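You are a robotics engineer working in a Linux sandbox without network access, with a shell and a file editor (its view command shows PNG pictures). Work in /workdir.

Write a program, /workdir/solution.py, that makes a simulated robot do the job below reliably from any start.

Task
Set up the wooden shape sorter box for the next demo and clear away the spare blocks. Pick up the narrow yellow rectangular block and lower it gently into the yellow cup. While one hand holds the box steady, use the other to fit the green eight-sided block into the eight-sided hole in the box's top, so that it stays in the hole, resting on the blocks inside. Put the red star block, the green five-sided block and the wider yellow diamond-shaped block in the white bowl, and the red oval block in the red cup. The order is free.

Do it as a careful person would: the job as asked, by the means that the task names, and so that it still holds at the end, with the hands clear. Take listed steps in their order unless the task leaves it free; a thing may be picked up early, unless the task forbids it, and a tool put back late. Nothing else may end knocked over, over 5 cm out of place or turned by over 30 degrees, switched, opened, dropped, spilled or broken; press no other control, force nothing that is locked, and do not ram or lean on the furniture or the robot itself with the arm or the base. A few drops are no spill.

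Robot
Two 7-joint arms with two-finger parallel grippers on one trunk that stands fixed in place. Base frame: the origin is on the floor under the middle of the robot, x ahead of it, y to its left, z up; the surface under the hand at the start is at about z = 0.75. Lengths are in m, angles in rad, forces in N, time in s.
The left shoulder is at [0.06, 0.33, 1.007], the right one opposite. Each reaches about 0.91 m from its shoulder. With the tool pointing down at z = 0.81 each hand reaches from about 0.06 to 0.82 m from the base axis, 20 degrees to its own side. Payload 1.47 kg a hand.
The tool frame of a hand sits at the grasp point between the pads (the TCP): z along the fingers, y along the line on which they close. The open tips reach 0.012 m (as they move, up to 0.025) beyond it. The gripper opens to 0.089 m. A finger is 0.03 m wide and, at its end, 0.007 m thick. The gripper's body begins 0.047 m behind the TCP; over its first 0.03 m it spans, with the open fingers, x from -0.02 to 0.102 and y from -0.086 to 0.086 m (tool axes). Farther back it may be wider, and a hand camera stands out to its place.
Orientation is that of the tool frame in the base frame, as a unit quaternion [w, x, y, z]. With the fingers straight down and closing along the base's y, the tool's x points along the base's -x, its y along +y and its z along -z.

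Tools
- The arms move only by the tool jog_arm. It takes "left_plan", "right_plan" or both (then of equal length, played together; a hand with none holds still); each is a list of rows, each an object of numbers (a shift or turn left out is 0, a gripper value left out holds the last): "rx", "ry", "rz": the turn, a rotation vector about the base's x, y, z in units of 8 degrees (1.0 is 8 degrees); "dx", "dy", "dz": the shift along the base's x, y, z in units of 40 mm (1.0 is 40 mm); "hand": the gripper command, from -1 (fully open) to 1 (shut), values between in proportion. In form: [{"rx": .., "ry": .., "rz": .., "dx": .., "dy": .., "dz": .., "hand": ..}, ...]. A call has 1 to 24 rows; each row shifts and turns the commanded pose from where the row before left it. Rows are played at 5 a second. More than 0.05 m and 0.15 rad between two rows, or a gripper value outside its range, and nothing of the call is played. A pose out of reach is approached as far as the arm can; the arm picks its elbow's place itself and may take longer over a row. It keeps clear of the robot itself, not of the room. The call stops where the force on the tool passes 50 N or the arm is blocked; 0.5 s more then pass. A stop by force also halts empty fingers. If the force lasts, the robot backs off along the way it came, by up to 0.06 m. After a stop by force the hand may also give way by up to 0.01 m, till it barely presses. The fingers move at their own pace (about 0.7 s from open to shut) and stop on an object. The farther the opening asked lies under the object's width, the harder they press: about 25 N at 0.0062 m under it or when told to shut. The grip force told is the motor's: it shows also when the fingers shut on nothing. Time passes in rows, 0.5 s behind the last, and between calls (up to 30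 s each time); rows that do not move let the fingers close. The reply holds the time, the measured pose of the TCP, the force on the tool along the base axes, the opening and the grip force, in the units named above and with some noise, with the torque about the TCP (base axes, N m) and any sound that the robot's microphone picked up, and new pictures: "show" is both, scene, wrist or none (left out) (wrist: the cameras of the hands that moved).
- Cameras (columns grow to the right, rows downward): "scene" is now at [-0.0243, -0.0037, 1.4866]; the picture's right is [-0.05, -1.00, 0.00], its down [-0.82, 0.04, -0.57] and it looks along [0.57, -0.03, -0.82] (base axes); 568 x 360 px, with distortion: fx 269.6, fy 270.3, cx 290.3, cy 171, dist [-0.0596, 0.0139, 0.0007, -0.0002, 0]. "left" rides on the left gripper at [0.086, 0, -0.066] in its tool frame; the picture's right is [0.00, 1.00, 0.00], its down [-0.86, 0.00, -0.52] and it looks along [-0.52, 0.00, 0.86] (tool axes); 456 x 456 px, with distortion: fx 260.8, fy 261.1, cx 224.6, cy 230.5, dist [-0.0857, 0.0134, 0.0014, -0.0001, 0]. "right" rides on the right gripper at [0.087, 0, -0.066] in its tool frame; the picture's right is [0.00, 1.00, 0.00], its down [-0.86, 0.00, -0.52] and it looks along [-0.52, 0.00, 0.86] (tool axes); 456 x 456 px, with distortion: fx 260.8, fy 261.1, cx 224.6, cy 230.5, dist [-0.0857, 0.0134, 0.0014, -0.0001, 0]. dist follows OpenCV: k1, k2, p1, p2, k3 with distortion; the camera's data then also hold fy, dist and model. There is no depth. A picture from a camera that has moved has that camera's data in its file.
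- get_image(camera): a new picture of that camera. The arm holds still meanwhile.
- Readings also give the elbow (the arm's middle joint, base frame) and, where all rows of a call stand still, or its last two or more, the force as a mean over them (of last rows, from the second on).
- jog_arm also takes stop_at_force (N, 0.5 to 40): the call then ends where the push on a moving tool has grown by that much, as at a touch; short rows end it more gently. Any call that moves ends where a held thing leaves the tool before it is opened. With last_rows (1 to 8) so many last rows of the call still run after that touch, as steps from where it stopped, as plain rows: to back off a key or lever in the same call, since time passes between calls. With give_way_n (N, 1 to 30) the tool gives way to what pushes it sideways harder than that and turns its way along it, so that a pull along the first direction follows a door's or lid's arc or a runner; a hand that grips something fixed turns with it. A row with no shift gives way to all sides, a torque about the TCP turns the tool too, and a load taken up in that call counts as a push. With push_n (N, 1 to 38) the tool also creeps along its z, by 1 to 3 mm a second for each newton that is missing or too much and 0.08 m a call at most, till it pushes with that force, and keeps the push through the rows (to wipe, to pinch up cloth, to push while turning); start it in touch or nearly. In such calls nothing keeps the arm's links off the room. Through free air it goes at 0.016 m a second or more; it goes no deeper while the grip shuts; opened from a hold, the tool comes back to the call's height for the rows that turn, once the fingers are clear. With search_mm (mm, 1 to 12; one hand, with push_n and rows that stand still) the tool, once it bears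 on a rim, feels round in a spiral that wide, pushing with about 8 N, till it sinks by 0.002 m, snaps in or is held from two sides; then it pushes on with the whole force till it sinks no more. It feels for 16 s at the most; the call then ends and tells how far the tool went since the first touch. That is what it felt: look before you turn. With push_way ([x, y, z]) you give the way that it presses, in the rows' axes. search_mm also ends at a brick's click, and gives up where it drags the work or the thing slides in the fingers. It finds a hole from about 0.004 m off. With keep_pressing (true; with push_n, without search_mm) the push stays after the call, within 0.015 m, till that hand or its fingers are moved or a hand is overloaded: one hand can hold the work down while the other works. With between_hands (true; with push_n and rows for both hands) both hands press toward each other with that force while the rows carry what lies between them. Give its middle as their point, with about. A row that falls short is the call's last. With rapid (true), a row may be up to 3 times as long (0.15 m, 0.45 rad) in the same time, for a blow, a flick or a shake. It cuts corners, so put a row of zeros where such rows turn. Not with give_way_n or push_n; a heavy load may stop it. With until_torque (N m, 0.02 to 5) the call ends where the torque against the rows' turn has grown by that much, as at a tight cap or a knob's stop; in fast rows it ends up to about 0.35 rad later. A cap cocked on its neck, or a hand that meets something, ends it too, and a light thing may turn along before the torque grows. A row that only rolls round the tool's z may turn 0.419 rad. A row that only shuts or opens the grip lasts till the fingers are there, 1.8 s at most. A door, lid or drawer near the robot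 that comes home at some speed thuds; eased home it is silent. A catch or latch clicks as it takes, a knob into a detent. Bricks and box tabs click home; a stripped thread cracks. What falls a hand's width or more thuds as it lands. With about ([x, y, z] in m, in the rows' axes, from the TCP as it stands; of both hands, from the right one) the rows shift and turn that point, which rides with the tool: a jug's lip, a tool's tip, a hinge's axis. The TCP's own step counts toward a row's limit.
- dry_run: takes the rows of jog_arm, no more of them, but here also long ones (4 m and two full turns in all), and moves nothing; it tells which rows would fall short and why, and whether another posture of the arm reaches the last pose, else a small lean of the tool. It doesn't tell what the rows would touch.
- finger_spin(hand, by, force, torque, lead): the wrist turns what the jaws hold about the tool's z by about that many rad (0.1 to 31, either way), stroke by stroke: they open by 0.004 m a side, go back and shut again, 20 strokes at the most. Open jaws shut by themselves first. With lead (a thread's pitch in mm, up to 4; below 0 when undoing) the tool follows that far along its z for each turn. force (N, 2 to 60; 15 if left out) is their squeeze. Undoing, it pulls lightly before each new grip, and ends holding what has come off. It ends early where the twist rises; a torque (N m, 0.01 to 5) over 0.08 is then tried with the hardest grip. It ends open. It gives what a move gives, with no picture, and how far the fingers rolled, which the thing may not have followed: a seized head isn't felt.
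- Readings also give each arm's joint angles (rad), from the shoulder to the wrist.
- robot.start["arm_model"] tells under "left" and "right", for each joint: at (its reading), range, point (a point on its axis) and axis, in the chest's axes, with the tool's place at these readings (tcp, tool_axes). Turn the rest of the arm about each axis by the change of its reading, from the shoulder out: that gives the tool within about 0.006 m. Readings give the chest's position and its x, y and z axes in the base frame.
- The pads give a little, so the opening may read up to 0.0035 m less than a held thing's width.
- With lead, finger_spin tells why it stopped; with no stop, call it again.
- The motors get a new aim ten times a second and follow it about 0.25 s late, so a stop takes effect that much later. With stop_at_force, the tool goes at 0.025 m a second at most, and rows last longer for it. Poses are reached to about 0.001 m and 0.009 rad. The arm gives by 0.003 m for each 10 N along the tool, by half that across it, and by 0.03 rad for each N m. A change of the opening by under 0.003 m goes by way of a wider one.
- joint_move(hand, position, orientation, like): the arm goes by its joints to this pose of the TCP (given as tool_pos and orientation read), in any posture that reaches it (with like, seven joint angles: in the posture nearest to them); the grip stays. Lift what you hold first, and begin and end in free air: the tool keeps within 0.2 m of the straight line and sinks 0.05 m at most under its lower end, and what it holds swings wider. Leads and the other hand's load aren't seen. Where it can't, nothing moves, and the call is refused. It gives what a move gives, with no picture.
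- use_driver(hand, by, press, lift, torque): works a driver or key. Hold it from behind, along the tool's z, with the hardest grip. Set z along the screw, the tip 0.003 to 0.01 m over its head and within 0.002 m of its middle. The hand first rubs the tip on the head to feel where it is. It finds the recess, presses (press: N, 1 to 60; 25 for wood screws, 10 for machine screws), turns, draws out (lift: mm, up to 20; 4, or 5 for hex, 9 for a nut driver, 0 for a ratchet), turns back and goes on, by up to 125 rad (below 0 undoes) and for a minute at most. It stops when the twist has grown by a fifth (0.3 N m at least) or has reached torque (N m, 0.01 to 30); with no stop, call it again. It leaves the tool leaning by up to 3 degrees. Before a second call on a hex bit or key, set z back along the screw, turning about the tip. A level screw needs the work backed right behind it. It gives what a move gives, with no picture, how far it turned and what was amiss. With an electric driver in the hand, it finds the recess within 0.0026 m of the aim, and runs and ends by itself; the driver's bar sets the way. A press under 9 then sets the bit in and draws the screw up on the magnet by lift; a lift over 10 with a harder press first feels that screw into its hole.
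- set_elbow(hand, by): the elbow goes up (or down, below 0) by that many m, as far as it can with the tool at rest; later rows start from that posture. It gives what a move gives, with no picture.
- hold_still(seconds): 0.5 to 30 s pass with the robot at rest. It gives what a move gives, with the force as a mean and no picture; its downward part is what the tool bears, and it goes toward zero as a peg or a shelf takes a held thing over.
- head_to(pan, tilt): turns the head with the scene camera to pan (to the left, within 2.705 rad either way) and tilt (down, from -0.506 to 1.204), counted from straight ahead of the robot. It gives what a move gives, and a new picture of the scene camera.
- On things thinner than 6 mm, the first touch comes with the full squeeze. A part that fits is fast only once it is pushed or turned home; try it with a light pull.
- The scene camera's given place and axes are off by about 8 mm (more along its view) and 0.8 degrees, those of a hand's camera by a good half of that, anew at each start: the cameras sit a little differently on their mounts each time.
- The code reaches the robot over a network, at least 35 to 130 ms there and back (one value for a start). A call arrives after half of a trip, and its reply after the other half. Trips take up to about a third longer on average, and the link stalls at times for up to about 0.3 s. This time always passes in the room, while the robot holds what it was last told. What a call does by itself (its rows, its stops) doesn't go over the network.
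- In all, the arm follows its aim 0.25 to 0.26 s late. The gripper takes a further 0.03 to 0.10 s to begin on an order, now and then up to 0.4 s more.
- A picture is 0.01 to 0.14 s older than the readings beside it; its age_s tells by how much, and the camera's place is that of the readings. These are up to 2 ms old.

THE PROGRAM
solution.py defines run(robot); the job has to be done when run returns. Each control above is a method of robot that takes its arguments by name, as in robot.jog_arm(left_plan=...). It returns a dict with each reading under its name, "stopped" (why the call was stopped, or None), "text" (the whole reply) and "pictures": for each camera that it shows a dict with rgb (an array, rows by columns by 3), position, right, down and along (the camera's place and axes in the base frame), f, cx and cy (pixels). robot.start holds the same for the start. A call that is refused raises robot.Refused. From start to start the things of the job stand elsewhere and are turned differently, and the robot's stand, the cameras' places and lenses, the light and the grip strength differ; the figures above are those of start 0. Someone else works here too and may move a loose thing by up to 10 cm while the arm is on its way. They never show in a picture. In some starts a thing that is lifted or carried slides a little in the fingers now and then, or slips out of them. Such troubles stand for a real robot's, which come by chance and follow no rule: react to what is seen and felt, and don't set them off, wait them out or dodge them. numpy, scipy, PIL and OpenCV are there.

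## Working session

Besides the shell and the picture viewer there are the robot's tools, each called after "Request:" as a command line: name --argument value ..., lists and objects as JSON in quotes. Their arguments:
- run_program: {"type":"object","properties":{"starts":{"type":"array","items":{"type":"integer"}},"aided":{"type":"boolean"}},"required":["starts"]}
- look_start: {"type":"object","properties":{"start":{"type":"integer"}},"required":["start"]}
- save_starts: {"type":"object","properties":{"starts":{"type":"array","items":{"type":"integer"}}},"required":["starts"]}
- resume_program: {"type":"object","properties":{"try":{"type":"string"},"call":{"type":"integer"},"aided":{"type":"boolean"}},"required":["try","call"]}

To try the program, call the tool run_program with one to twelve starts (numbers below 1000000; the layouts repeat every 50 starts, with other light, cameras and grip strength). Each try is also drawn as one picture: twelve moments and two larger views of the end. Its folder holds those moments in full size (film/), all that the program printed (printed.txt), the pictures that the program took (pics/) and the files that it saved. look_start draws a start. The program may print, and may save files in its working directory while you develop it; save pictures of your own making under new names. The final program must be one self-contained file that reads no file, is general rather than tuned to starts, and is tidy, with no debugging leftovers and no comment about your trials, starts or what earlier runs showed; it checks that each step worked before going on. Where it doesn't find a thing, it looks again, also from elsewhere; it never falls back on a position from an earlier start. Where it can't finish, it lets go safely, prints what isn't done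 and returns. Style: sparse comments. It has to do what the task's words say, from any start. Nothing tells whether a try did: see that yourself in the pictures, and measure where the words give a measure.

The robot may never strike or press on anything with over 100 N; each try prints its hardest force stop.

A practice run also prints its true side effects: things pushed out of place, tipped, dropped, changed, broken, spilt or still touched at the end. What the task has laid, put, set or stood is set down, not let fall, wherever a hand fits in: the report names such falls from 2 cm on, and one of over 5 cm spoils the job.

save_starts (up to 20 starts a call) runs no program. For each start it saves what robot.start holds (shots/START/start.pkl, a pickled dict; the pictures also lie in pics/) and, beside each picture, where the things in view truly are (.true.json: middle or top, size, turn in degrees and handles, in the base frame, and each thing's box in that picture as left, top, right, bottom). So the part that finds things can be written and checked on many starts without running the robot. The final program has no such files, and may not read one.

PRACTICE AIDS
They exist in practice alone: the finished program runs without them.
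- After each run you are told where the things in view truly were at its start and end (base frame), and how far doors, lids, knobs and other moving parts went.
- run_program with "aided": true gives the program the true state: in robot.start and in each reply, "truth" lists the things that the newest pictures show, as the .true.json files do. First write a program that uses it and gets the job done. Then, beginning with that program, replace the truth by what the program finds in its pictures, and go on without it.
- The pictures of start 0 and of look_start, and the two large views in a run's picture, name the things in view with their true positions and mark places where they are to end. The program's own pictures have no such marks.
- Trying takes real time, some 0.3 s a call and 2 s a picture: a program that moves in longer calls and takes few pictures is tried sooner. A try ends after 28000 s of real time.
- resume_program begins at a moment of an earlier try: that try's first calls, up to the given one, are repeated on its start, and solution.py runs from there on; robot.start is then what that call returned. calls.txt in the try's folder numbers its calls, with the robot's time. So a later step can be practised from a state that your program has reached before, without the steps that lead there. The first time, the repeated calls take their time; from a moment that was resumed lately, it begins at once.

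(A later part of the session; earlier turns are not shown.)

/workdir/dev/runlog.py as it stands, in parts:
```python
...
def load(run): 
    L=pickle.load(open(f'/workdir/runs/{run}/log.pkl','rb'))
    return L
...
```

```bash
cd /workdir && cat src/f_plan.py src/d_world.py
```

```text
# ---------------------------------------------------------------- planning

PARKED = {"left": np.array([0.28, 0.5, 1.1, 0.5, 0, 0]), "right": np.array([0.28, -0.5, 1.1, -0.5, 0, 0])}
LEANS = (0.0, 0.1, 0.2, 0.3, 0.42, 0.55, -0.2, -0.4)
TALL_GEAR = np.array([0.78, 0.47]), 0.19  # the bench's far left corner, which the hands keep away from
SIDE_GEAR = -0.45, TABLE + 0.09  # and its right end, which they keep above
HOLDS = np.array([(0.054, 0.052), (0.054, -0.052), (0.025, 0.054), (0.025, -0.054), (0.057, -0.025),
                  (-0.01, 0.059), (-0.04, 0.059)])  # solid places on the box's top, in its frame
FITTING_WAIT = 0.09  # how far over its seat the octagon waits for the other hand
FREE_SPOTS = np.array(list(itertools.product(np.arange(0.42, 0.67, 0.04), np.arange(-0.28, 0.29, 0.04))))


class Plan:
    """A pose for a hand, with the block's pose there and its width between the pads.

    A grasp also tells how the block is to rest later, and whether it goes straight to its goal;
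    a pose that steadies the box tells the fitting that it goes with."""

    def __init__(self, hand, pose, cost, block=None, width=0.0, rest=None, fitting=None):
        self.hand, self.pose, self.cost, self.block, self.width = hand, pose, cost, block, width
        self.rest, self.direct, self.fitting = rest, True, fitting

    def held(self):
        axes = tool_axes(self.pose)
        return Thing(self.block.name, (self.block.centre - self.pose[:3]) @ axes, axes.T @ self.block.axes)


def cheapest(plans):
    return min((plan for plan in plans if plan and plan.cost < np.inf), key=lambda plan: plan.cost, default=None)


def apart(a, b):
    return norm((a - b)[..., :3]) + 0.15 * norm((a - b)[..., 3:])


def near_gear(points):
    """What it costs that the gripper's points come near the bench's other gear."""
    beyond = np.minimum(SIDE_GEAR[0] - points[..., 1], SIDE_GEAR[1] - points[..., 2]).max(-1)
    return excess(norm(points[..., :2] - TALL_GEAR[0]).min(-1), TALL_GEAR[1], -0.05) + excess(beyond, -0.01, 0.025)


def grasps_on(hand, block):
    """Grasps from above, and for a lying block those that let a quarter turn stand it up."""
    ways = [(way, lean, False) for way in block.shape.grips @ block.axes.T if abs(way[2]) < 0.17 for lean in LEANS]
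    if not block.upright:
        ways.append((np.cross(UP, block.axes[:, 2]), -0.5, True))
    for (way, lean, erects), sign in itertools.product(ways, (1, -1)):
        way = sign * unit(at_height(way, 0))
        span = (block.corners - block.centre) @ way
        yaw = bearing(way) + QUARTER
        axes = tool_axes(np.r_[0, 0, 0, yaw, lean * heading(yaw)])
        middle = block.centre + way * (span.max() + span.min()) / 2
        if erects:
            tip = at_height(middle, max(middle[2] - 0.008, block.bottom + 0.0105))
        else:
            tip = at_height(middle, block.top) + axes[:, 2] * (0.017 if GOALS[block.name] == "bowl" else 0.014)
        pose = poses_from(hand.side, tip - axes[:, 2] * tip_length(np.ptp(span)), axes)
        end = -np.sign(block.axes[:, 2] @ axes[:, 2])
        rest = np.diag([1, end, end]) if erects or block.upright else block.axes
        yield Plan(hand, pose, 5 * lean ** 2 + np.ptp(span) / 0.02, block, np.ptp(span), rest)


class Planner:
    def __init__(self, world, hands):
        self.world, self.hands, self.known = world, hands, {}

    def other(self, hand):
        return self.hands[hand is self.hands[0]]

    def crowding(self, poses, opening, held=None, skip=None):
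        """What it costs that the gripper, and the block that it holds, come near to things."""
        local, margins = gripper_points(opening)
        own = np.ones(len(local), bool)
        if held:
            load = np.r_[held.corners, (held.corners + np.roll(held.corners, 1, 0)) / 2]
            local, margins = np.r_[local, load], np.r_[margins, np.zeros(len(load))]
            own = np.r_[own, np.zeros(len(load), bool)]
        points = carry_to(poses, local)
        over_table = (points[:, own, 2] - margins[own]).min(1) - TABLE
        cost = np.where(over_table < 0.001, np.inf, excess(over_table, 0.006, -0.006))
        for thing in self.world.obstacles():
            near = ((points[..., 2] < thing.top + 0.022)
                    & (norm(points[..., :2] - thing.centre[:2]) < thing.shape.radius + 0.05))
            if thing.name == skip or not near.any():
                continue
            entered = (thing.beside(poses) < 0) & (thing.name not in GOALS)
            near &= own | ~entered[:, None]
            room = np.ones(near.shape)
            room[near] = thing.room(points[near], np.broadcast_to(entered[:, None], near.shape)[near])
            room = (room - margins).min(1)
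            cost[room < np.where(entered, -0.004, 0.001)] = np.inf
            room -= 0.004 * (thing.name in self.world.done)
            cost += 3 * excess(room, 0.012, -0.012) + excess(room, 0.004, -0.003)
        return cost + near_gear(points[:, margins > 0])

    def costs(self, hand, poses, opening, held=None, skip=None):
        """The costs of coming straight down to poses; a hand is loath to give up its aim."""
        cost = np.maximum(strain(hand.side, poses), strain(hand.side, poses + 0.03 * RISE))
        able = cost < np.inf
        if able.any():
            cost[able] += self.crowding(poses[able], opening, held, skip)
        cost += excess(norm((poses - PARKED[self.other(hand).side])[:, :2]), 0.22, -0.06)
        for pose in hand.shunned:
            cost += 3 * np.exp(-(norm((poses - pose)[:, :3]) / 0.012) ** 2) + 3 * np.exp(-(apart(poses, pose) / 0.08) ** 2)
        return cost - 1.5 * (apart(poses, hand.aim) < 0.018)

    def spots(self, name, goal):
        """Places in a goal, or else on the table, for a block, each with a cost; and the yaws to try there."""
        yaws = np.arange(24) * np.pi / 12
        if goal is None:
            things = [thing for thing in self.world.obstacles() if thing.name != name]
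            room = np.min([thing.beside(FREE_SPOTS) - 0.05 * (thing.name == "box") for thing in things], 0)
            home = self.world.things.get(GOALS[name])
            onward = min(norm(home.centre - at) for at in SHOULDER.values()) if home else np.inf
            far = [norm(FREE_SPOTS - at[:2]) for at in SHOULDER.values() if not home or norm(home.centre - at) <= onward]
            cost = excess(room, 0.1, -0.03) + excess(np.max(far, 0), 0.58, 0.08)
            best = np.argsort(cost)[:24]
            return FREE_SPOTS[best], cost[best], yaws[::2]
        if goal.name == "box":
            return goal.to_base(at_height([HOLE], 0))[:, :2], np.zeros(1), bearing(goal.axes[:, 0]) + yaws[::3]
        if goal.name != "bowl":
            offsets = np.r_[[[0, 0]], ring(8, 0.002), ring(12, 0.0045)]
            return goal.centre[:2] + offsets, excess(norm(offsets), 0, 0.006), yaws
        offsets = np.concatenate([ring(18, radius) for radius in (0.018, 0.025, 0.032, 0.04)])
        places, inside = goal.centre[:2] + offsets, self.world.contents("bowl")
        cost = ((norm(offsets) - (0.018 if len(inside) == 2 else 0.027)) / 0.012) ** 2
        if len(inside) == 1:
            cost += norm(places - inside[0].centre[:2]) / 0.006 - 7
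        return places, cost, yaws

    def placements(self, grasp, held, goal):
        """Ways to set a held block down in a goal, or on the table if that is None; the cheapest come first."""
        places, place_costs, yaws = self.spots(held.name, goal)
        i, j = np.divmod(np.arange(len(places) * len(yaws)), len(yaws))
        centres, axes = at_height(places[i], 0), (about_z(yaws) @ grasp.rest)[j]
        corners = held.shape.corners @ np.swapaxes(axes, 1, 2) + centres[:, None]
        level = TABLE if goal is None else SEAT if goal.name == "box" else goal.floor(corners)
        centres[:, 2] = (level - corners[..., 2]).max(1)
        tools = axes @ held.axes.T
        poses = poses_from(grasp.hand.side, centres - tools @ held.centre, tools)
        cost, clear = place_costs[i], 0.0
        if goal and goal.name == "box":
            if abs(grasp.rest[2, 2]) < 0.9:
                return
            tips = carry_to(poses, gripper_points(grasp.width)[0])[..., 2].min(1)
            lift = np.maximum(BOX_TOP + 0.0015 - tips, 0)
            poses[:, 2], centres[:, 2], clear = poses[:, 2] + lift, centres[:, 2] + lift, 0.012
            cost = cost + excess(lift, 0.012, 0.005)
        elif goal:
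            cost = cost + excess(centres[:, 2] + corners[..., 2].min(1), goal.floor(goal.centre), 0.015)
        cost = cost + self.costs(grasp.hand, poses + clear * RISE, grasp.width + RELEASE_PLAY, held, held.name)
        for k in np.argsort(cost)[:np.isfinite(cost).sum()]:
            yield Plan(grasp.hand, poses[k], cost[k], Thing(held.name, centres[k], axes[k]), grasp.width)

    def grasp(self, block, goal):
        """The best grasp on a block, given where it has to go; it may be one for setting it aside first."""
        known = self.known.setdefault((block.name, len(self.world.done), *(goal.centre // 0.02)), {})

        def onward(grasp, goal):
            key = (grasp.hand.side, goal is None, round(grasp.width, 3), *np.abs(grasp.held().axes[:, 2]).round(1),
                   *np.round([tool_axes(grasp.pose)[2, 0], grasp.rest[2, 2] ** 2], 2))
            if key not in known:
                plans = self.placements(grasp, grasp.held(), goal)
                fits = goal and goal.name == "box"
                plan = self.steadying(plans, holds[self.other(grasp.hand)]) if fits else next(plans, None)
                known[key] = plan.cost if plan else np.inf
            return known[key]

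        holds = {hand: self.holds(hand, goal) for hand in self.hands if goal.name == "box"}
        grasps = [grasp for hand in self.hands for grasp in grasps_on(hand, block)]
        for hand in self.hands:
            own = [grasp for grasp in grasps if grasp.hand is hand]
            for width in {round(grasp.width, 3) for grasp in own}:
                alike = [grasp for grasp in own if round(grasp.width, 3) == width]
                costs = self.costs(hand, np.array([grasp.pose for grasp in alike]), width + GRASP_PLAY, skip=block.name)
                for grasp, cost in zip(alike, costs):
                    grasp.cost += cost
        standing = Thing.resting(block.name, block.centre)
        eventual = min(onward(grasp, goal) for hand in self.hands for grasp in grasps_on(hand, standing))
        if eventual == np.inf:
            return None
        best = None
        for grasp in sorted(grasps, key=lambda plan: plan.cost):
            if grasp.cost + eventual >= (best.cost if best else np.inf):
                break
            aside = eventual + (5 if abs(grasp.rest[2, 2]) > 0.9 else 9)
            grasp.direct = onward(grasp, goal) < aside or onward(grasp, goal) < aside + onward(grasp, None)
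            grasp.cost += onward(grasp, goal) if grasp.direct else aside + onward(grasp, None)
            best = cheapest([best, grasp])
        return best

    def holds(self, hand, box):
        """The poses in which a shut hand can bear on the box's top, and their costs."""
        mark, way, lean, flip = np.array(list(itertools.product(
            range(len(HOLDS)), np.arange(24) * np.pi / 12, (0.35, 0.55, 0.75, 0.95, 1.15), (0, np.pi)))).T
        axes = tool_axes(np.c_[np.zeros((len(way), 3)), way + flip, lean[:, None] * heading(way)])
        touch = box.to_base(at_height(HOLDS, box.shape.height / 2))[mark.astype(int)]
        poses = poses_from(hand.side, touch - fingers_edge(axes), axes)
        # The wrist stays on its own side of the other arm.
        across = SHOULDER[self.other(hand).side]
        beside = -hand.sign * np.cross(poses[:, :3] - HAND_LENGTH * axes[..., 2] - across, unit(box.centre - across))[:, 2]
        poses, costs = poses[beside > 0.08], (excess(lean, 0.55, 0.5) + excess(beside, 0.17, -0.06))[beside > 0.08]
        costs += self.costs(hand, poses + 0.012 * RISE, 0.0)
        return poses[costs < 6], costs[costs < 6]

    def steadying(self, fittings, holds):
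        """The best of the ways to fit the octagon, with the hold on the box that goes best with it."""
        pairs, (poses, costs) = [], holds
        for fitting in fittings if len(poses) else []:
            fitter, hand = fitting.hand, self.other(fitting.hand)
            there = arm_balls(hand.side, poses, 0.0)
            room = np.min([room_between(there, arm_balls(fitter.side, fitting.pose + up * RISE, fitting.width))
                           for up in (0, FITTING_WAIT)], 0)
            total = np.where(room > 0.01, fitting.cost + costs + 5 * excess(room, 0.055, -0.04), np.inf)
            pairs.append(Plan(hand, poses[total.argmin()], total.min(), fitting=fitting))
        return cheapest(pairs)

    def route(self, hand, goal):
        """A way to a goal, over all that stands near it or may have been moved there, and round the other arm."""
        other, routes = self.other(hand), []
        other_arm = arm_balls(other.side, other.pose, other.opening)
        local = np.r_[gripper_points(hand.opening)[0], hand.held.corners if hand.held else np.zeros((0, 3))]
        middle, aside = (hand.pose + goal) / 2, np.array([0, 0.14 * hand.sign, 0, 0, 0, 0])
        drawn_back = np.r_[min(middle[0], 0.42), np.clip(middle[1], -0.3, 0.25), middle[2:]]
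        for via in ([], [drawn_back], [goal + aside], [hand.pose + aside]):
            swept = carry_to(waypoints([hand.pose, *via, goal], 0.04) * (1 - RISE), local)
            tops = [thing.top for thing in self.world.obstacles() if thing.beside(swept[:, ::5]).min() < 0.1]
            tops.append(TABLE + 0.062 if "box" in self.world.things else BOX_TOP + 0.04)
            lowest = max(tops) + 0.025 - swept[..., 2].min()
            for height in np.maximum(sorted((hand.pose[2], goal[2]), reverse=True), lowest):
                route = [within_reach(hand.side, np.r_[pose[:2], height, pose[3:]]) for pose in (hand.pose, *via, goal)]
                poses = waypoints([hand.pose, *route, goal], 0.03)
                room = room_between(arm_balls(hand.side, poses, hand.opening), other_arm)
                cost = 5 * excess(room, 0.055, -0.04).max() + near_gear(carry_to(poses, local)).max()
                if room.min() > min(0.005, room[0] - 0.002):
                    routes.append((cost + 0.3 * len(via) + 0.01 * len(routes), route + [goal]))
        if not routes:
            raise Setback("the other arm is in the way")
        return min(routes, key=lambda entry: entry[0])[1]


# ---------------------------------------------------------------- what stands where

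class World:
    """The things as last seen. A thing that is not where it was is forgotten till a picture shows it again.

    done: the blocks in their goals, kept in the goal's frame so that they move with it."""

    def __init__(self):
        self.things, self.done, self.held, self.last_seen = {}, {}, None, {}

    def missing(self):
        return [name for name in SHAPES if name not in {*self.things, *self.done, self.held}]

    def contents(self, goal):
        holder = self.things.get(goal)
        return [Thing(name, holder.to_base(block.centre), holder.axes @ block.axes)
                for name, block in self.done.items() if holder and GOALS[name] == goal]

    def obstacles(self):
        return [*self.things.values(), *self.contents("bowl"), *self.contents("box")]

    def stow(self, block):
        holder = self.things[GOALS[block.name]]
        self.things.pop(block.name, None)
        self.done[block.name] = Thing(block.name, holder.to_own(block.centre), holder.axes.T @ block.axes)

    def holder_of(self, block):
        """The vessel that a block is in, or the box that it is on or in."""
        holders = (self.things[name] for name in HOLDERS if name in self.things)
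        return next((holder for holder in holders if holder.beside(block.centre) < 0), None)

    def in_goal(self, block):
        holder = self.holder_of(block)
        return bool(holder) and holder.name == GOALS[block.name] and block.bottom < holder.top - 0.02

    def in_front(self, view, thing):
        """The things that may hide part of a thing."""
        def distance(other):
            return norm(other.centre[:2] - view.origin[:2])

        holder = self.holder_of(thing) if thing.name in GOALS else None
        if holder and holder.name == "box":
            return []
        others = [other for other in self.obstacles() if other.name != thing.name and other is not holder]
        if thing.name == "box":
            return [other for other in others if other.top > BOX_TOP]
        return [other for other in others if distance(other) < distance(thing) and thing.beside(other.centre) > 0]

    def see(self, view):
        self.last_seen.update({name: thing.centre for name, thing in self.things.items()})
        for name in HOLDERS:
            if name in self.things:
                self.check(view, self.things[name])
        self.find_holders(view)
        for name in GOALS:
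            if name in self.things:
                self.check(view, self.things[name])
        for colour in ("yellow", "red", "green") if "box" in self.things else ():
            if any(SHAPES[name].colour == colour for name in self.missing() if name in GOALS):
                self.find_blocks(view, colour)

    def find_holders(self, view):
        """Looks for the box and the vessels that are missing; a block thought to stand in their place is forgotten."""
        for name in (name for name in HOLDERS if name not in self.things):
            view.hide([self.things["box"]] if "box" in self.things else [])
            found = find_box(view) if name == "box" else find_vessel(view, name)
            if found and found.sure:
                self.things = {key: thing for key, thing in self.things.items()
                               if key in HOLDERS or found.beside(thing.centre) > 0.008}
                self.things[name] = found

    def check(self, view, thing):
        view.hide(self.in_front(view, thing))
        shown, spread = view.shown(thing), view.spread(thing.centre)
        if shown < (0.6 if thing.name in GOALS else 0.35):
            return
        holder = self.holder_of(thing) if thing.name in GOALS else None
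        fit = best_of(refine(view, start, TILTING if holder and holder.name == "bowl" else ON_LEVEL)
                      for start in (thing, slide(view, thing, thing.spread + spread)))
        if thing.name in GOALS and shown > 0.8 and spread < 0.005 < thing.spread:
            del self.things[thing.name]
            self.identify(view, thing.shape.colour, [(fit.centre if fit.sure else thing.centre, holder)])
        elif fit.sure:
            if spread < 1.25 * thing.spread or norm(fit.centre - thing.centre) > 0.6 * (spread + thing.spread):
                self.things[thing.name] = fit
        elif shown > (0.85 if thing.name in GOALS else 0.5) and spread < max(0.008, 1.25 * thing.spread):
            if spread < 0.006 or view.filled(thing) < 0.4:
                del self.things[thing.name]

    def find_blocks(self, view, colour):
        """Looks for blocks in the patches of a colour that no known thing explains."""
        known = [thing.corners for thing in self.obstacles() if thing.shape.colour == colour]
        explained = view.hands | view.silhouette(known, 4)
        box = self.things.get("box")
        if box:
            top = box.corners[:4]
            explained |= view.silhouette([box.corners], 2) & ~view.silhouette([np.r_[top, top + 0.04 * UP]])
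            explained |= view.silhouette([box.to_base(at_height(hole, box.shape.height / 2)) for hole in HOLES], 1)
        holders = [self.things[name] for name in HOLDERS if name in self.things]
        for pixel, area in find_patches((view.masks[colour] > 0) & ~explained):
            places = []
            for holder in [None, *holders]:
                place = view.on_level(pixel, (holder.floor(holder.centre) if holder else TABLE) + 0.024)
                if holder:
                    borne = holder.beside(place) < 0.005
                else:
                    borne = all(other.beside(place) > 0 for other in holders)
                within = 0.15 < place[0] < 1.0 and abs(place[1]) < 0.62
                if borne and within and 0.00015 < area / view.scale(place) ** 2 < 0.005:
                    places.append((place, holder))
            self.identify(view, colour, places)

    def identify(self, view, colour, places):
        """Names the block of a colour at one of the places; of two claims to a name, the clearer one keeps it."""
        names = [name for name in GOALS if SHAPES[name].colour == colour and name not in {*self.done, self.held}]
        free = [name for name in names if name not in self.things]
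        fits = []
        for (place, holder), name in itertools.product(places, names if free else []):
            level = holder.floor(place) if holder else TABLE
            view.hide(self.in_front(view, Thing.resting(name, place, level=level)))
            fit = fit_block(view, name, place, level, TILTING if holder and holder.name == "bowl" else ON_LEVEL)
            taken = any(other.beside(fit.centre) < 0 for other in self.obstacles() if other.name in GOALS)
            if fit.sure and view.shown(fit) > 0.6 and not taken:
                fits.append(fit)
        for fit in sorted(fits, key=lambda thing: -thing.score):
            rival = self.things.get(fit.name)
            if rival and fit.score - 30 * fit.spread < rival.score - 30 * rival.spread:
                continue
            if rival:
                self.things[free[0]] = Thing(free[0], rival.centre, rival.axes, 0.0, 0.012)
            self.things[fit.name] = fit
            return

    def find_in_goal(self, view, name):
        """A block as a picture shows it in its goal, if it does."""
        goal = self.things[GOALS[name]]
        inner = view.into(goal)
        if goal.name == "box":
            hole = goal.to_base(at_height(HOLE, 0))
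            tries = (Thing.resting(name, hole, goal.axes, SEAT + up) for up in np.arange(0, 0.037, 0.003))
            fit = best_of(refine(inner, block, 0.1 * ON_LEVEL) for block in tries)
        elif goal.name == "bowl":
            patches = find_patches((view.masks[SHAPES[name].colour] > 0) & ~inner.blind)
            pixel, area = max(patches, key=lambda patch: patch[1], default=(None, 0))
            if area / view.scale(goal.centre) ** 2 < 0.0003:
                return None
            place = view.on_level(pixel, TABLE + 0.038)
            level = goal.floor(place) + 0.003
            fit = fit_block(inner, name, place, level, TILTING)
            return fit if fit.sure else Thing.resting(name, place, level=level)
        else:
            fit = fit_block(inner, name, goal.centre, goal.floor(goal.centre))
        return fit if fit.sure else None

    def review(self, view, goal):
        """Notes where the blocks in a goal have come to rest; one that isn't seen there is missing again."""
        for block in self.contents(goal):
            found = self.find_in_goal(view, block.name)
            if found:
                self.stow(found)
            else:
                self.last_seen[block.name] = block.centre
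                del self.done[block.name]
```

```bash
cd /workdir && cat src/c_vision.py; cat dev/harness.py dev/gremlin.py; cat dev/sum.sh dev/show.sh
```

```text
# ---------------------------------------------------------------- seeing

CELL = 0.003
GRID = np.stack(np.meshgrid(np.arange(0.15, 1.0, CELL), np.arange(-0.66, 0.6, CELL), indexing="ij"), -1)
ON_LEVEL = np.diag([0.004, 0.004, 0, 0, 0, 0.15])[[0, 1, 5]]
TILTING = np.diag([0.004, 0.004, 0.002, 0.1, 0.1, 0.15])
HOLE_EDGES = along_lines(*(at_height(np.concatenate([np.roll(hole, step, 0) for hole in HOLES]), (BOX_TOP - TABLE) / 2)
                           for step in (1, 0)), 0.0035)[:2]


def disc(radius):
    size = 2 * int(round(radius)) + 1
    return cv2.getStructuringElement(cv2.MORPH_ELLIPSE, (size, size))


def sample(image, pixels):
    return map_coordinates(image, [pixels[..., 1], pixels[..., 0]], order=1, mode="nearest")


def pixel_at(image, pixels):
    index = (pixels + 0.5).astype(int)
    return image[index[..., 1].clip(0, image.shape[0] - 1), index[..., 0].clip(0, image.shape[1] - 1)]


def mean_under(image, kernel):
    return cv2.filter2D(image, -1, kernel.astype(np.float32) / kernel.sum(), borderType=cv2.BORDER_CONSTANT)


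def shifts_within(reach, step):
    line = np.arange(-np.ceil(reach / step), np.ceil(reach / step) + 1) * step
    return np.stack(np.meshgrid(line, line), -1).reshape(-1, 1, 2)


def best_of(things):
    return max(things, key=lambda thing: thing.score, default=None)


def camera_pose(picture):
    return np.array(picture["position"], float), np.array([picture[key] for key in ("right", "down", "along")]).T


class Camera:
    """A lens at a pose; mount corrects that pose (shift and turn, in the camera's own axes)."""

    def __init__(self, lens, origin, axes, mount):
        self.origin, self.axes = origin + axes @ mount[:3], axes @ turn(mount[3:])
        self.focal, self.middle = np.array([lens["f"], lens["fy"]]), np.array([lens["cx"], lens["cy"]])
        self.dist = np.array(lens["dist"], float)

    def project(self, points):
        local = (points - self.origin) @ self.axes
        x, y = np.moveaxis(np.clip(local[..., :2] / np.maximum(local[..., 2:], 1e-3), -2, 2), -1, 0)
        k1, k2, p1, p2, k3 = self.dist
        r = x * x + y * y
        gain = 1 + r * (k1 + r * (k2 + r * k3))
        bent = [x * gain + 2 * p1 * x * y + p2 * (r + 2 * x * x), y * gain + p1 * (r + 2 * y * y) + 2 * p2 * x * y]
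        return np.stack(bent, -1) * self.focal + self.middle

    def project_edges(self, points, ways):
        """Pixels, and the normals that point out of an outline that runs anticlockwise as seen."""
        pixels = self.project(points)
        return pixels, unit(self.project(points + 1e-3 * ways) - pixels)[..., ::-1] * [-1, 1]

    def on_level(self, pixel, z):
        flat = cv2.undistortPoints(((pixel - self.middle) / self.focal).reshape(1, 1, 2), np.eye(3), self.dist)
        ray = self.axes @ np.r_[flat[0, 0], 1]
        return self.origin + ray * (z - self.origin[2]) / min(ray[2], -1e-3)

    def scale(self, point):
        """Pixels to the metre at a point."""
        return self.focal[0] / max((point - self.origin) @ self.axes[:, 2], 0.05)

    def spread(self, point):
        return 0.02 * norm(point - self.origin)


class View(Camera):
    """A picture with its colour masks; blind marks what the hands and nearer things hide."""

    def __init__(self, picture, mount, hand_parts=()):
        super().__init__(picture, *camera_pose(picture), mount)
        self.rgb = cv2.GaussianBlur(picture["rgb"].astype(np.float32), (0, 0), 0.6)
        self.light = self.rgb[..., :2].mean(2)
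        self.blind = self.hands = self.silhouette(hand_parts, 3)
        self.level = 0.0
        hue, sat, val = cv2.split(cv2.cvtColor(self.rgb / 255, cv2.COLOR_RGB2HSV))
        hue = (hue + 20) % 360 - 20
        beyond_wood = sat > np.interp(hue, [26, 29, 35, 41, 50, 58], [1.1, 0.9, 0.74, 0.6, 0.5, 0.38])
        masks = {
            "red": (hue < 16) & (sat > np.interp(val, [0.3, 0.8], [0.55, 0.2])) & (val > 0.15),
            "yellow": (hue < 64) & beyond_wood & (val > 0.2),
            "green": ((hue > np.where(val < 0.6, 55, 72)) & (hue < 176) & (val > 0.1)
                      & (sat > np.interp(val, [0.25, 0.6], [0.4, 0.15]))),
            "white": np.interp(sat, [0.2, 0.31], [1, 0]) * np.interp(val, [0.25, 0.4], [0, 1]),
        }
        self.masks = {colour: mask.astype(np.float32) for colour, mask in masks.items()}
        gx, gy = (cv2.Sobel(self.rgb, -1, dx, 1 - dx, scale=1 / 8) for dx in (1, 0))
        self.tensor = np.dstack([dot(gx, gx), dot(gx, gy), dot(gy, gy)])

    def silhouette(self, bodies, grow=0):
        """The mask of convex bodies, each given by its corners."""
        mask = np.zeros(self.light.shape, np.uint8)
        for corners in bodies:
            if ((corners - self.origin) @ self.axes[:, 2]).min() > 0.005:
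                cv2.fillConvexPoly(mask, cv2.convexHull(np.round(self.project(corners)).astype(np.int32)), 1)
        return cv2.dilate(mask, disc(grow)) > 0

    def hide(self, things):
        self.blind = self.hands | self.silhouette([thing.corners for thing in things], 2)

    def into(self, holder):
        """This view as it looks into a vessel or onto the box, where only the upper part of a block shows."""
        view = copy.copy(self)
        view.blind, view.level = self.hands, BOX_TOP
        view.masks = {**self.masks, holder.shape.colour: 0 * self.light}
        if holder.name in VESSELS:
            view.blind = self.hands | ~self.silhouette([holder.to_base(holder.shape.top * [0.88, 0.88, 1])])
            view.level = TABLE + 0.015
        return view

    def shows(self, pixels):
        inside = ((pixels > 3) & (pixels < np.array(self.blind.shape[::-1]) - 4)).all(-1)
        return inside & ~pixel_at(self.blind, pixels)

    def edges_of(self, thing):
        if thing.name == "box":
            return (*HOLE_EDGES, None)
        edges = thing.shape.edges(thing.to_own(self.origin), max(0.002, 4 / self.scale(thing.centre)))
        above = thing.to_base(edges[0])[:, 2] > min(self.level, thing.top - 0.003)
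        return tuple(part[above] for part in edges)

    def trace(self, thing, edges):
        return self.project_edges(thing.to_base(edges[0]), edges[1] @ thing.axes.T)

    def shown(self, thing):
        """The share of a thing's outline that this view would show; a glancing view counts for nothing."""
        if unit(self.origin - at_height(thing.centre, thing.top))[2] < 0.3:
            return 0.0
        return self.shows(self.trace(thing, self.edges_of(thing))[0]).mean()

    def filled(self, thing):
        """The share of a thing's place in the picture that has its colour."""
        place = self.silhouette([thing.corners]) & ~self.blind
        return (self.masks.get(thing.shape.colour, 0) * place).sum() / max(place.sum(), 1)

    def from_above(self, image, z):
        pixels = self.project(at_height(GRID, z)).astype(np.float32)
        return cv2.remap(image * ~self.blind, pixels[..., 0], pixels[..., 1], cv2.INTER_LINEAR)

    def change_across(self, pixels, normals):
        """The squared change of colour across the normals, and in all."""
        xx, xy, yy = np.moveaxis(pixel_at(self.tensor, pixels), -1, 0)
        nx, ny = normals[..., 0], normals[..., 1]
        return xx * nx * nx + 2 * xy * nx * ny + yy * ny * ny, xx + yy

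    def rate(self, pixels, normals, outer, colour, edginess, for_colour):
        """The mean over an outline of edginess, plus for_colour where its colour is inside and not outside."""
        inside, outside = (pixel_at(self.masks[colour], pixels + step * normals) for step in (-2.5, 2.5))
        value = edginess + for_colour * np.where(outer, inside - 2 * outside, inside)
        weight = np.where(outer, 1.0, 0.6)
        seen = weight * self.shows(pixels)
        return dot(value, seen) / np.maximum(seen.sum(-1), 0.35 * weight.sum())

    def agreement(self, pixels, normals, outer, colour):
        """A lenient score for an outline, or a batch of them."""
        across, total = self.change_across(pixels, normals)
        strength = np.sqrt(np.maximum(2 * across - total, 0))
        return self.rate(pixels, normals, outer, colour, strength / (strength + 8), 0.25)

    def likeness(self, pixels, normals, outer, colour):
        """A strict score, which tells like shapes apart."""
        across, total = self.change_across(pixels, normals)
        offsets, strength = nearest_edges(self.rgb, pixels, normals, 2)
        edginess = np.exp(-offsets ** 2) * (across / (total + 2)) ** 6 * strength / (strength + 10)
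        return self.rate(pixels, normals, outer, colour, edginess, 0.15)


def nearest_edges(image, pixels, normals, reach):
    """The clearest edge within reach along each normal: its offset and strength. In grey, rising edges only."""
    offsets = np.arange(-reach - 1, reach + 1.01, 0.5)
    lines = pixels[:, None] + offsets[:, None] * normals[:, None]
    aside = (normals[:, ::-1] * [1, -1])[:, None]
    planes = np.moveaxis(np.atleast_3d(image), -1, 0)
    profile = np.stack([sum(sample(plane, lines + k * aside) for k in (-1, 0, 1)) / 3 for plane in planes], -1)
    step = profile[:, 3:] - profile[:, :-3]
    step = step[..., 0] if image.ndim == 2 else norm(step)
    offsets = offsets[:-3] + 0.75
    best = np.clip((step * np.exp(-0.5 * (offsets / reach) ** 2)).argmax(1), 1, len(offsets) - 2)
    a, b, c = (step[np.arange(len(step)), best + k] for k in (-1, 0, 1))
    return offsets[best] + 0.5 * np.clip(0.5 * (a - c) / np.minimum(a - 2 * b + c, -1e-6), -1, 1), b


def lock_on(image, shows, model, freedoms, reaches, start=0.0):
    """The shift and turn x that lay model(x) -> (pixels, normals) on the picture's edges, and the share that fits.

    Each row of freedoms is a likely shift and turn."""
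    x = np.zeros(len(freedoms)) + start
    for reach in reaches:
        pixels, normals = model(x @ freedoms)
        offsets, strength = nearest_edges(image, pixels, normals, reach)
        seen = shows(pixels)
        weight = seen * np.clip(strength / 24, 0, 1) * (strength > 8)
        slopes = np.stack([dot(model(x @ freedoms + step / 100)[0] - pixels, normals) * 100 for step in freedoms], 1)
        change, miss = np.zeros(len(x)), offsets
        for _ in range(6):
            weighted = slopes.T * (weight / (1 + (miss / (0.35 * reach)) ** 2))
            change = np.linalg.solve(weighted @ slopes + np.eye(len(x)), weighted @ offsets - x)
            miss = offsets - slopes @ change
        x = x + change
    return x @ freedoms, np.sum((weight > 0) & (np.abs(miss) < 1)) / max(seen.sum(), 0.25 * len(seen))


def rising_shift(image, shows, pixels, normals, reach):
    """The shift in pixels that lays an outline best on edges from dark to light."""
    shifts = shifts_within(reach, 1.5)
    inside, outside = (pixel_at(image, pixels + shifts + step * normals) for step in (-1.5, 1.5))
    return shifts[dot(np.clip(outside - inside, -40, 40), shows(pixels + shifts)).argmax(), 0]


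def slide(view, thing, reach):
    """The thing, shifted on its level by up to reach to where its outline agrees best with the picture."""
    edges = view.edges_of(thing)
    pixels, normals = view.trace(thing, edges)
    anchor = at_height(thing.centre, BOX_TOP) if thing.name == "box" else thing.centre
    reach *= view.scale(anchor)
    if thing.name == "box":
        shift, score = rising_shift(view.light, view.shows, pixels, normals, reach), 0.0
    else:
        shifts = shifts_within(reach, np.clip(reach / 6, 1, 3))
        scores = view.agreement(pixels + shifts, normals, edges[2], thing.shape.colour)
        shift, score = shifts[scores.argmax(), 0], scores.max()
    return Thing(thing.name, thing.centre + view.on_level(view.project(anchor) + shift, anchor[2]) - anchor,
                 thing.axes, score)


def refine(view, thing, freedoms=ON_LEVEL):
    """The thing, fitted to the picture's edges and scored; the box goes by the holes in its top."""
    image = view.light if thing.name == "box" else view.rgb
    if thing.name in VESSELS:
        freedoms = freedoms[:2]
    for reaches in ((4, 3), (2, 1.5)):
        edges = view.edges_of(thing)
        x, share = lock_on(image, view.shows, lambda x: view.trace(thing.moved(x[:3], x[3:]), edges), freedoms, reaches)
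        thing = thing.moved(x[:3], x[3:])
    if thing.name == "box":
        thing.score = share
    else:
        rate = view.agreement if thing.name in VESSELS else view.likeness
        thing.score = rate(*view.trace(thing, edges), edges[2], thing.shape.colour)
    thing.spread = view.spread(thing.centre)
    return thing


def fit_block(view, name, place, level, freedoms=ON_LEVEL):
    """The block as it best explains what is seen near a place, standing or else lying."""
    shape, fits = SHAPES[name], []
    for lying, rest in enumerate([np.eye(3)] + shape.lying):
        period = np.pi if lying else shape.period
        yaws = np.linspace(0, period, int(np.ceil(period / 0.16)), endpoint=False)
        tries = [slide(view, Thing.resting(name, place, about_z(yaw) @ rest, level), 0.014) for yaw in yaws]
        for thing in sorted(tries, key=lambda t: -t.score)[:2 if lying else 3]:
            fits.append(refine(view, thing, freedoms))
            fits[-1].score -= 0.04 * bool(lying)
        if best_of(fits).score > 0.6:
            break
    return best_of(fits)


def fit_held(view, block, taken, tool):
    """A held block, which may have slid between the pads; a swing from how it was taken needs clearer evidence."""
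    def plausibility(fit):
        return fit.score - 6 * abs((fit.centre - taken.centre) @ x) - 0.25 * np.linalg.norm(fit.axes - taken.axes)

    x, y, z = tool.T
    freedoms = np.array([[*0.002 * x, 0, 0, 0], [*0.002 * z, 0, 0, 0], [*0.0005 * y, 0, 0, 0],
                         [0, 0, 0, *0.03 * y], [0, 0, 0, *0.03 * z], [0, 0, 0, *0.01 * x]])
    shifts = (shifts_within(0.012, 0.0015) + [0, 0.004]) @ np.array([x, z])
    tries = []
    for swing in np.linspace(-0.6, 0.6, 13):
        swung = block.moved(0, swing * y)
        points, ways, outer = view.edges_of(swung)
        outlines = view.project_edges(swung.to_base(points) + shifts, ways @ swung.axes.T)
        scores = view.agreement(*outlines, outer, block.shape.colour)
        tries.append(Thing(block.name, swung.centre + shifts[scores.argmax(), 0], swung.axes, scores.max()))
    kept = refine(view, block, freedoms)
    slid = [refine(view, thing, freedoms) for thing in sorted(tries, key=plausibility, reverse=True)[:3]]
    return max([kept, *slid], key=lambda fit: plausibility(fit) + 0.04 * (fit is kept))


def find_vessel(view, name):
    """The likeliest cup or bowl in the picture, with or without its blocks in it."""
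    shape = SHAPES[name]
    filling = np.max([view.masks[SHAPES[each].colour] for each in SHAPES if name in (each, GOALS.get(each))], 0)
    rim, foot = (view.from_above(filling, TABLE + z) for z in (shape.height, 0.01))
    own = view.from_above(view.masks[shape.colour], TABLE + shape.height)
    around = disc((shape.radius + 0.016) / CELL)
    cv2.circle(around, (len(around) // 2,) * 2, int((shape.radius + 0.006) / CELL), 0, -1)
    fill = (mean_under(0.4 * rim + 0.3 * own, disc(0.92 * shape.radius / CELL)) - 0.5 * mean_under(own, around)
            + 0.3 * mean_under(foot, disc(0.8 * norm(shape.foot[0, :2]) / CELL)))
    fill[np.abs(GRID[..., 1]) > 0.6] = 0
    fits = []
    while fill.max() > 0.3 and len(fits) < 3:
        place = GRID[np.unravel_index(fill.argmax(), fill.shape)]
        fill[norm(GRID - place) < shape.radius] = 0
        fits.append(refine(view, slide(view, Thing.resting(name, place), 0.014)))
    return best_of(fit for fit in fits if view.shown(fit) > 0.6)


def find_box(view):
    """The likeliest box in the picture, by the holes in its top."""
    top = view.from_above(view.rgb[..., 1:].mean(2), BOX_TOP)
    plate = cv2.morphologyEx(top, cv2.MORPH_CLOSE, disc(0.024 / CELL))
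    dark = np.clip((plate - top) / (0.35 * plate + 1), 0, 1) * (plate > 110)
    half = int(0.09 / CELL)

    def stencil(polygons, yaw):
        image = np.zeros((2 * half + 1,) * 2, np.uint8)
        for polygon in polygons:
            cells = (polygon @ about_z(yaw)[:2, :2].T / CELL + half)[:, ::-1]
            cv2.fillPoly(image, [np.round(cells * 16).astype(np.int32)], 1, shift=4)
        return image

    tries = []
    for yaw in np.arange(0, 2 * np.pi, np.pi / 24):
        holes = stencil(HOLES, yaw)
        wood = stencil([SQUARE * 0.062], yaw) & (1 - holes)
        score = mean_under(dark, holes) - mean_under(np.maximum(dark, top < 80), wood)
        tries.append(Thing.resting("box", GRID[np.unravel_index(score.argmax(), score.shape)], about_z(yaw),
                                   score=score.max()))
    tries = [box for box in sorted(tries, key=lambda t: -t.score)[:6] if box.score > 0.15]
    fits = [refine(view, slide(view, box, 0.008)) for box in tries]
    return best_of(fit for fit in fits if view.shown(fit) > 0.7)


def find_patches(mask):
    """The middle pixel and the area of each patch in a mask."""
    mask = cv2.morphologyEx(mask.astype(np.uint8), cv2.MORPH_CLOSE, disc(1))
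    mask = cv2.morphologyEx(mask, cv2.MORPH_OPEN, disc(1))
    contours = cv2.findContours(mask, cv2.RETR_EXTERNAL, cv2.CHAIN_APPROX_NONE)[0]
    moments = [cv2.moments(cv2.convexHull(contour)) for contour in contours]
    return [(np.array([m["m10"], m["m01"]]) / m["m00"], m["m00"]) for m in moments if m["m00"] > 12]


# ======== dev harness
import pickle as _pk, time as _time, traceback as _tb, builtins as _bi, zlib as _zl
_LOG=[]; _TXT=open('log.txt','w'); _T={}; _S={'n':0,'t':0}
np.set_printoptions(precision=3,suppress=True,linewidth=200)
def _say(*a): _bi.print(f"[{_S['n']} t{_S['t']:.0f} c{_time.process_time():.0f}]",*a,file=_TXT,flush=True)
def print(*a): _say('PRINT',*a); _bi.print(_S['n'],*a)
def _pack(t): return None if t is None else (t.name,t.centre,t.axes,t.score,t.spread)
class _Robot:
    def __init__(s,r): s.r=r; s.start=r.start; s.Refused=r.Refused; s.note(r.start)
    def note(s,rep):
        _S['t']=rep.get('time',_S['t'])
        if rep.get('truth'):
            _S['truth']={t['name']+('_top' if 'top' in t else ''):t for t in rep['truth']}; _T.update(_S['truth'])
    def __getattr__(s,name):
        def call(**k):
            _S['n']+=1; rep=getattr(s.r,name)(**k); s.note(rep)
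            h='left' if 'left_plan' in k or k.get('hand')=='left' else 'right'
            o={a:b for a,b in k.items() if not a.endswith('_plan')}; rows=k.get(h+'_plan',[])
            if h+'_tool_pos' in rep: _say('   ',name,h[0],len(rows),o or '',rows[0] if rows and 'hand' in rows[0] else '','pos',rep[h+'_tool_pos'],'f',rep[h+'_ft_force'],'w',rep[h+'_opening'],rep[h+'_grip_force'],'J',np.round(rep[h+'_joint angles'],1),'el',rep[h+'_elbow'][2],('STOP '+str(rep['stopped'])) if rep.get('stopped') else '')
            extra=[l for l in rep.get('text','').split('\n') if l and not l.startswith(('left_','right_','time','chest','head','truth')) and 'joints allow' not in l]
            if extra and not k.get('show') or any('sound' in l or 'heard' in l for l in extra): _say('      text:',' / '.join(extra)[:400])
            return rep
        return call
_TN={'box':'shape sorter box','yellow cup':'cup yellow_top','red cup':'cup red_top','bowl':'bowl_top'}
def _desc(t):
    o=f'{t.name} {np.round(t.centre,3)} {"" if t.upright else "LYING "}s{t.score:.2f} sp{t.spread*1000:.0f}'
    tr=_S.get('truth',{}).get(_TN.get(t.name,t.name+' block'))
    if tr:
        c=np.array(tr.get('centre',tr.get('top')),float)
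        if t.name in('star','pentagon'): c-=about_z(np.radians(tr['yaw']))[:,1]*.002
        e=(t.centre-c)*1000; p=t.shape.period or 2*np.pi
        o+=f" ERR {np.round(e[:2] if 'top' in tr else e,1)}"+('' if 'top' in tr else f" {np.degrees(wrap(bearing(t.axes[:,0])-np.radians(tr['yaw']),p)):.0f} tilt {np.degrees(np.arccos(min(1,abs(t.axes[2,2])))):.0f}/{tr.get('tilt')}")
    return o
def _wrap(cls,name,fn):
    old=getattr(cls,name); setattr(cls,name,lambda *a,**k: fn(old,*a,**k))
def _init(old,v,picture,mount,parts=()):
    old(v,picture,mount,parts); v.pic,v.mount=picture,mount
_wrap(View,'__init__',_init)
def _see(old,w,v):
    before=dict(w.things); done=dict(w.done); old(w,v)
    for n in SHAPES:
        if w.things.get(n) is not before.get(n): _say('  see',len(_LOG),_desc(w.things[n]) if n in w.things else n+' LOST')
    pic=dict(v.pic); pic['rgb']=cv2.imencode('.png',pic['rgb'])[1]
    _LOG.append(dict(n=_S['n'],pic=pic,mount=v.mount,hands=np.packbits(v.hands),before=[_pack(t) for t in before.values()],after=[_pack(t) for t in w.things.values()],done=[_pack(t) for t in done.values()],held=w.held,inhand=_S.pop('inhand',None),truth=_S.get('truth'),all=dict(_T)))
_wrap(World,'see',_see)
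_fit_held=fit_held
def fit_held(view,block,taken,tool):
    f=_fit_held(view,block,taken,tool); _S['inhand']=(_pack(block),_pack(f),tool)
    _say('  fit ',len(_LOG),'s%.2f'%f.score,'moved',np.round((f.centre-block.centre)@tool*1000,1),np.round(Rotation.from_matrix(f.axes@block.axes.T).as_rotvec(degrees=True)@tool,1)); return f
def _regard(old,h,v,level=None):
    old(h,v,level); _say('  held',_desc(h.carried()),h.seeming*1000)
_wrap(Hand,'regard',_regard)
def _step(name):
    def f(old,j,*a,**k):
        _say('==',name,[x for x in a if isinstance(x,str)]); return old(j,*a,**k)
    return f
for _n in('survey','transfer','pick','set_down','fit','press','push_home','regroup','finish'): _wrap(Job,_n,_step(_n))
def _travel(old,j,h,goal,*a):
    _say(' travel',h.side,np.array(goal)); return old(j,h,goal,*a)
_wrap(Job,'travel',_travel)
def _cal(old,h,p):
    r=old(h,p); _say(' calibrate',h.side,r,h.mount*1000); return r
_wrap(Hand,'calibrate',_cal)
def _grasp(old,p,b,goal):
    g=old(p,b,goal); _say(' grasp',b.name,*((g.hand.side,g.pose,'cost',round(g.cost,1),'direct',g.direct,'w',round(g.width,4)) if g else ['NONE'])); return g
_wrap(Planner,'grasp',_grasp)
def _lower(old,h,pose,*a):
    r=old(h,pose,*a); _say(' lower',a,r,'miss',np.round((h.pose-pose)*1000,1)); return r
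_wrap(Hand,'lower',_lower)
def _fig(old,w,v,name):
    r=old(w,v,name); _say(' in_goal',len(_LOG)-1,_desc(r) if r else name+' NOT SEEN'); return r
_wrap(World,'find_in_goal',_fig)
def _st(old,p,F,H):
    r=old(p,F,H)
    if isinstance(F,list): _say(' steadying',*((r.fitting.pose,r.pose,round(r.cost,1)) if r else ['NONE']))
    return r
_wrap(Planner,'steadying',_st)
def _slip(old,j,h,cup):
    global refine
    rf=refine
    def r2(v,t,*a):
        f=rf(v,t,*a); _say(' slip_out z%.3f s%.2f'%(t.centre[2],f.score),np.round((f.centre-t.centre)*1000,1))
        if t is cup:
            pic=dict(v.pic); pic['rgb']=cv2.imencode('.png',pic['rgb'])[1]
            _LOG.append(dict(n=_S['n'],pic=pic,mount=v.mount,hands=np.packbits(v.hands),before=[_pack(t)],after=[_pack(f)],done=[],held=None,inhand=None,truth=_S.get('truth'),all=dict(_T)))
        return f
    refine=r2
    try: old(j,h,cup)
    finally: refine=rf
_wrap(Job,'slip_out',_slip)
_run=run
def run(robot):
    try: _run(_Robot(robot))
    except Exception: print(_tb.format_exc()[-700:])
    _say('END'); _pk.dump(_LOG,open('log.pkl','wb'))


# ======== dev gremlin: false beliefs stand in for moved things; forced drops
_R=np.random.default_rng(); _G={'skip':0,'did':set()}
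def _shift(j,name,tag):
    w=j.world
    if tag in _G['did'] or name not in w.things or _R.random()>_P_MOVE: return
    _G['did'].add(tag); t=w.things[name]
    for _ in range(40):
        d=np.r_[heading(_R.uniform(0,6.283))*_R.uniform(0.02,0.1),0]
        m=t.moved(d,[0,0,_R.uniform(-.5,.5)])
        if t.bottom>0.8 or not(0.33<m.centre[0]<0.78 and -0.42<m.centre[1]<0.3): continue
        if all(o.beside(m.centre)>t.shape.radius+0.02 for o in w.things.values() if o is not t and o.bottom<0.8):
            m.spread=0.005; w.things[name]=m; _G['skip']=int(_R.random()<.5 and name!='box'); _say('GREMLIN',name,np.round(d,3),'skip',_G['skip']); return
def _gpick(old,j,name):
    _shift(j,name,name); return old(j,name)
_wrap(Job,'pick',_gpick)
def _gset(old,j,hand,goal):
    if goal and (hand.held.name,'drop') not in _G['did'] and _R.random()<_P_DROP:
        _G['did'].add((hand.held.name,'drop')); g=j.world.things[goal]
        p=hand.pose.copy(); p[:2]+=_R.uniform(0.1,0.9)*(g.centre[:2]-p[:2]); p[2]=max(p[2],0.93); j.travel(hand,p)
        _say('GREMLIN drop',hand.held.name); hand.robot.jog_arm(**{hand.side+'_plan':[{'hand':0.0}]+[{'dz':0.0}]*2}); hand.robot.jog_arm(**{hand.side+'_plan':[{'hand':1.0}]})
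    if goal: _shift(j,goal,(goal,hand.held.name))
    return old(j,hand,goal)
_wrap(Job,'set_down',_gset)
def _gfit(old,j,hand):
    if 'odrop' not in _G['did'] and _R.random()<_P_DROP:
        _G['did'].add('odrop'); g=j.world.things['box']
        p=hand.pose.copy(); p[:2]+=_R.uniform(0.1,1)*(g.centre[:2]-p[:2]); p[2]=max(p[2],0.98); j.travel(hand,p)
        _say('GREMLIN drop',hand.held.name); hand.robot.jog_arm(**{hand.side+'_plan':[{'hand':0.0}]+[{'dz':0.0}]*2}); hand.robot.jog_arm(**{hand.side+'_plan':[{'hand':1.0}]})
    _shift(j,'box','box'); return old(j,hand)
_wrap(Job,'fit',_gfit)
def _gsee(old,w,v):
    if _G['skip']: _G['skip']=0; _S.pop('inhand',None); return
    old(w,v)
_wrap(World,'see',_gsee)
#!/bin/bash
# sum.sh prefix : the notable lines of each try
for d in /workdir/runs/$1_start*; do echo "# $(basename $d)"; grep -hE "GREMLIN|PRINT|LOST|NOT SEEN|push_home|in_goal.*octagon|STOP .*(50|blocked|left the)" $d/log.txt | cut -c1-125 | head -${2:-12}
grep -h slip_out $d/log.txt | awk '{printf "%s ", $6} END{print ""}'
python - $d/log.txt <<'P'
import re,sys
out=[]
for l in open(sys.argv[1]):
    m=re.search(r'\[(\d+) .*fit +(\d+) s([-\d.]+) moved \[(.*?)\] \[(.*?)\]',l)
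    if m:
        a=[float(x) for x in m[4].split()]; b=[float(x) for x in m[5].split()]
        if max(map(abs,a))>3 or max(map(abs,b))>6 or float(m[3])<0.34: out.append(f'{m[1]}:s{m[3]} {a} {b}')
    m=re.search(r'\[(\d+) .*see (\d+) ([a-z ]+) \[.* sp(\d+) ERR \[(.*?)\]',l)
    if m and max(abs(float(x)) for x in m[5].split())>max(3,int(m[4])): out.append(f'see{m[2]} {m[3]} sp{m[4]} {m[5]}')
if out: print('  ',' | '.join(out[:8]))
P
done
#!/bin/bash
# show.sh run from to [all]
f=/workdir/runs/$1/log.txt
if [ "$4" = all ]; then awk -F'[][ ]' -v a=$2 -v b=$3 '$2>=a && $2<=b' $f | grep -v "jog_arm . 1 {'show" | cut -c1-${5:-175}
else awk -F'[][ ]' -v a=$2 -v b=$3 '$2>=a && $2<=b' $f | grep -v "^\[[0-9]* t[0-9]* c[0-9]*\]     " | cut -c1-150; fi
```

```bash
cd /workdir && cat dev/runlog.py; ls; ls runs | tail -30; python - <<'E'
import pickle
s=pickle.load(open('shots/0/start.pkl','rb'))
import pprint
pprint.pprint(s['arm_model'],width=180)
E
```

```text
from lib import *
def load(run): 
    L=pickle.load(open(f'/workdir/runs/{run}/log.pkl','rb'))
    return L
def view_of(e):
    pic=dict(e['pic']); pic['rgb']=cv2.imdecode(pic['rgb'],1)
    v=View(pic,e['mount']); h=np.unpackbits(e['hands'])[:v.light.size].reshape(v.light.shape)>0
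    v.hands=v.blind=h; return v
def things(ps): return [Thing(*p) for p in ps if p]
def sheet(run,ids,out='/tmp/s.png',scale=1,cols=3,what='after',crop=None):
    L=load(run); ims=[]
    for i in ids:
        e=L[i]; v=view_of(e); ts=things(e[what]) if what else []
        if what and e['inhand']: ts+=things([e['inhand'][1]])
        im=draw(v,ts,scale)
        if crop: im=im[crop[1]*scale:crop[3]*scale,crop[0]*scale:crop[2]*scale].copy()
        cv2.putText(im,f"{i} n{e['n']}",(5,15),0,0.5,(255,0,0),1); ims.append(im)
    while len(ims)%cols: ims.append(ims[0]*0)
    cv2.imwrite(out,np.vstack([np.hstack(ims[k:k+cols]) for k in range(0,len(ims),cols)]))
if __name__=='__main__':
    sheet(sys.argv[1],[int(x) for x in sys.argv[2:] if x.isdigit()],what=None if 'raw' in sys.argv else 'after')
build.sh
dev
pics
runs
shots
solution.py
src
start0
016_start12
016_start13
016_start14
016_start4
016_start8
016_start9
017_start11
017_start15
017_start16
017_start17
017_start18
017_start19
017_start20
017_start9
018_start21
018_start22
018_start23
018_start24
018_start25
018_start26
018_start27
018_start28
018_start29
018_start30
019_start31
019_start32
019_start33
019_start34
019_start35
019_start36
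{'left': {'at': [-0.59044, -0.24993, -0.19216, 1.84394, -0.04695, 1.54322, 2.36614],
          'axis': [[0.0, 0.0, -1.0],
                   [-0.5567, 0.8307, 0.0],
                   [0.2055, 0.1377, -0.9689],
                   [-0.7001, 0.7124, -0.0472],
                   [-0.7139, -0.6997, 0.0276],
                   [-0.7, 0.7142, -0.0003],
                   [-0.0001, 0.0003, 1.0]],
          'point': [[0.06, 0.33, 0.0],
                    [0.06, 0.33, 0.0],
                    [-0.0002, 0.2897, 0.2839],
                    [0.0357, 0.3258, 0.2966],
                    [0.2792, 0.5695, 0.3646],
                    [0.2792, 0.5695, 0.3646],
                    [0.3334, 0.6227, 0.2675]],
          'range': [[-3.05433, 3.05433], [-2.02458, 2.05949], [-3.05433, 3.05433], [-0.05236, 3.15905], [-3.05433, 3.05433], [-1.65806, 3.10669], [-3.05433, 3.05433]],
          'slides': [False, False, False, False, False, False, False],
          'tcp': [0.3335, 0.6227, 0.1177],
          'tool_axes': [[-1.0, 0.0001, -0.0001], [0.0001, 1.0, -0.0003], [0.0001, -0.0003, -1.0]]},
 'right': {'at': [0.94614, -0.32777, -0.27681, 1.94796, -0.08831, 1.50988, -2.45271],
           'axis': [[0.0, 0.0, 1.0],
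                    [-0.8112, 0.5848, 0.0],
                    [-0.1882, -0.2611, 0.9468],
                    [-0.629, 0.7724, 0.0879],
                    [0.7706, 0.6345, -0.0609],
                    [-0.6356, 0.772, 0.0],
                    [0.0001, 0.0, -1.0]],
           'point': [[0.06, -0.33, 0.0],
                     [0.06, -0.33, 0.0],
                     [0.0049, -0.4065, 0.2774],
                     [0.0444, -0.3761, 0.2937],
                     [0.3163, -0.1611, 0.3499],
                     [0.3163, -0.1611, 0.3499],
                     [0.375, -0.1128, 0.2529]],
           'range': [[-3.05433, 3.05433], [-2.02458, 2.05949], [-3.05433, 3.05433], [-0.05236, 3.15905], [-3.05433, 3.05433], [-1.65806, 3.10669], [-3.05433, 3.05433]],
           'slides': [False, False, False, False, False, False, False],
           'tcp': [0.375, -0.1128, 0.1031],
           'tool_axes': [[-1.0, 0.0, -0.0001], [0.0, 1.0, 0.0], [0.0001, 0.0, -1.0]]}}
```

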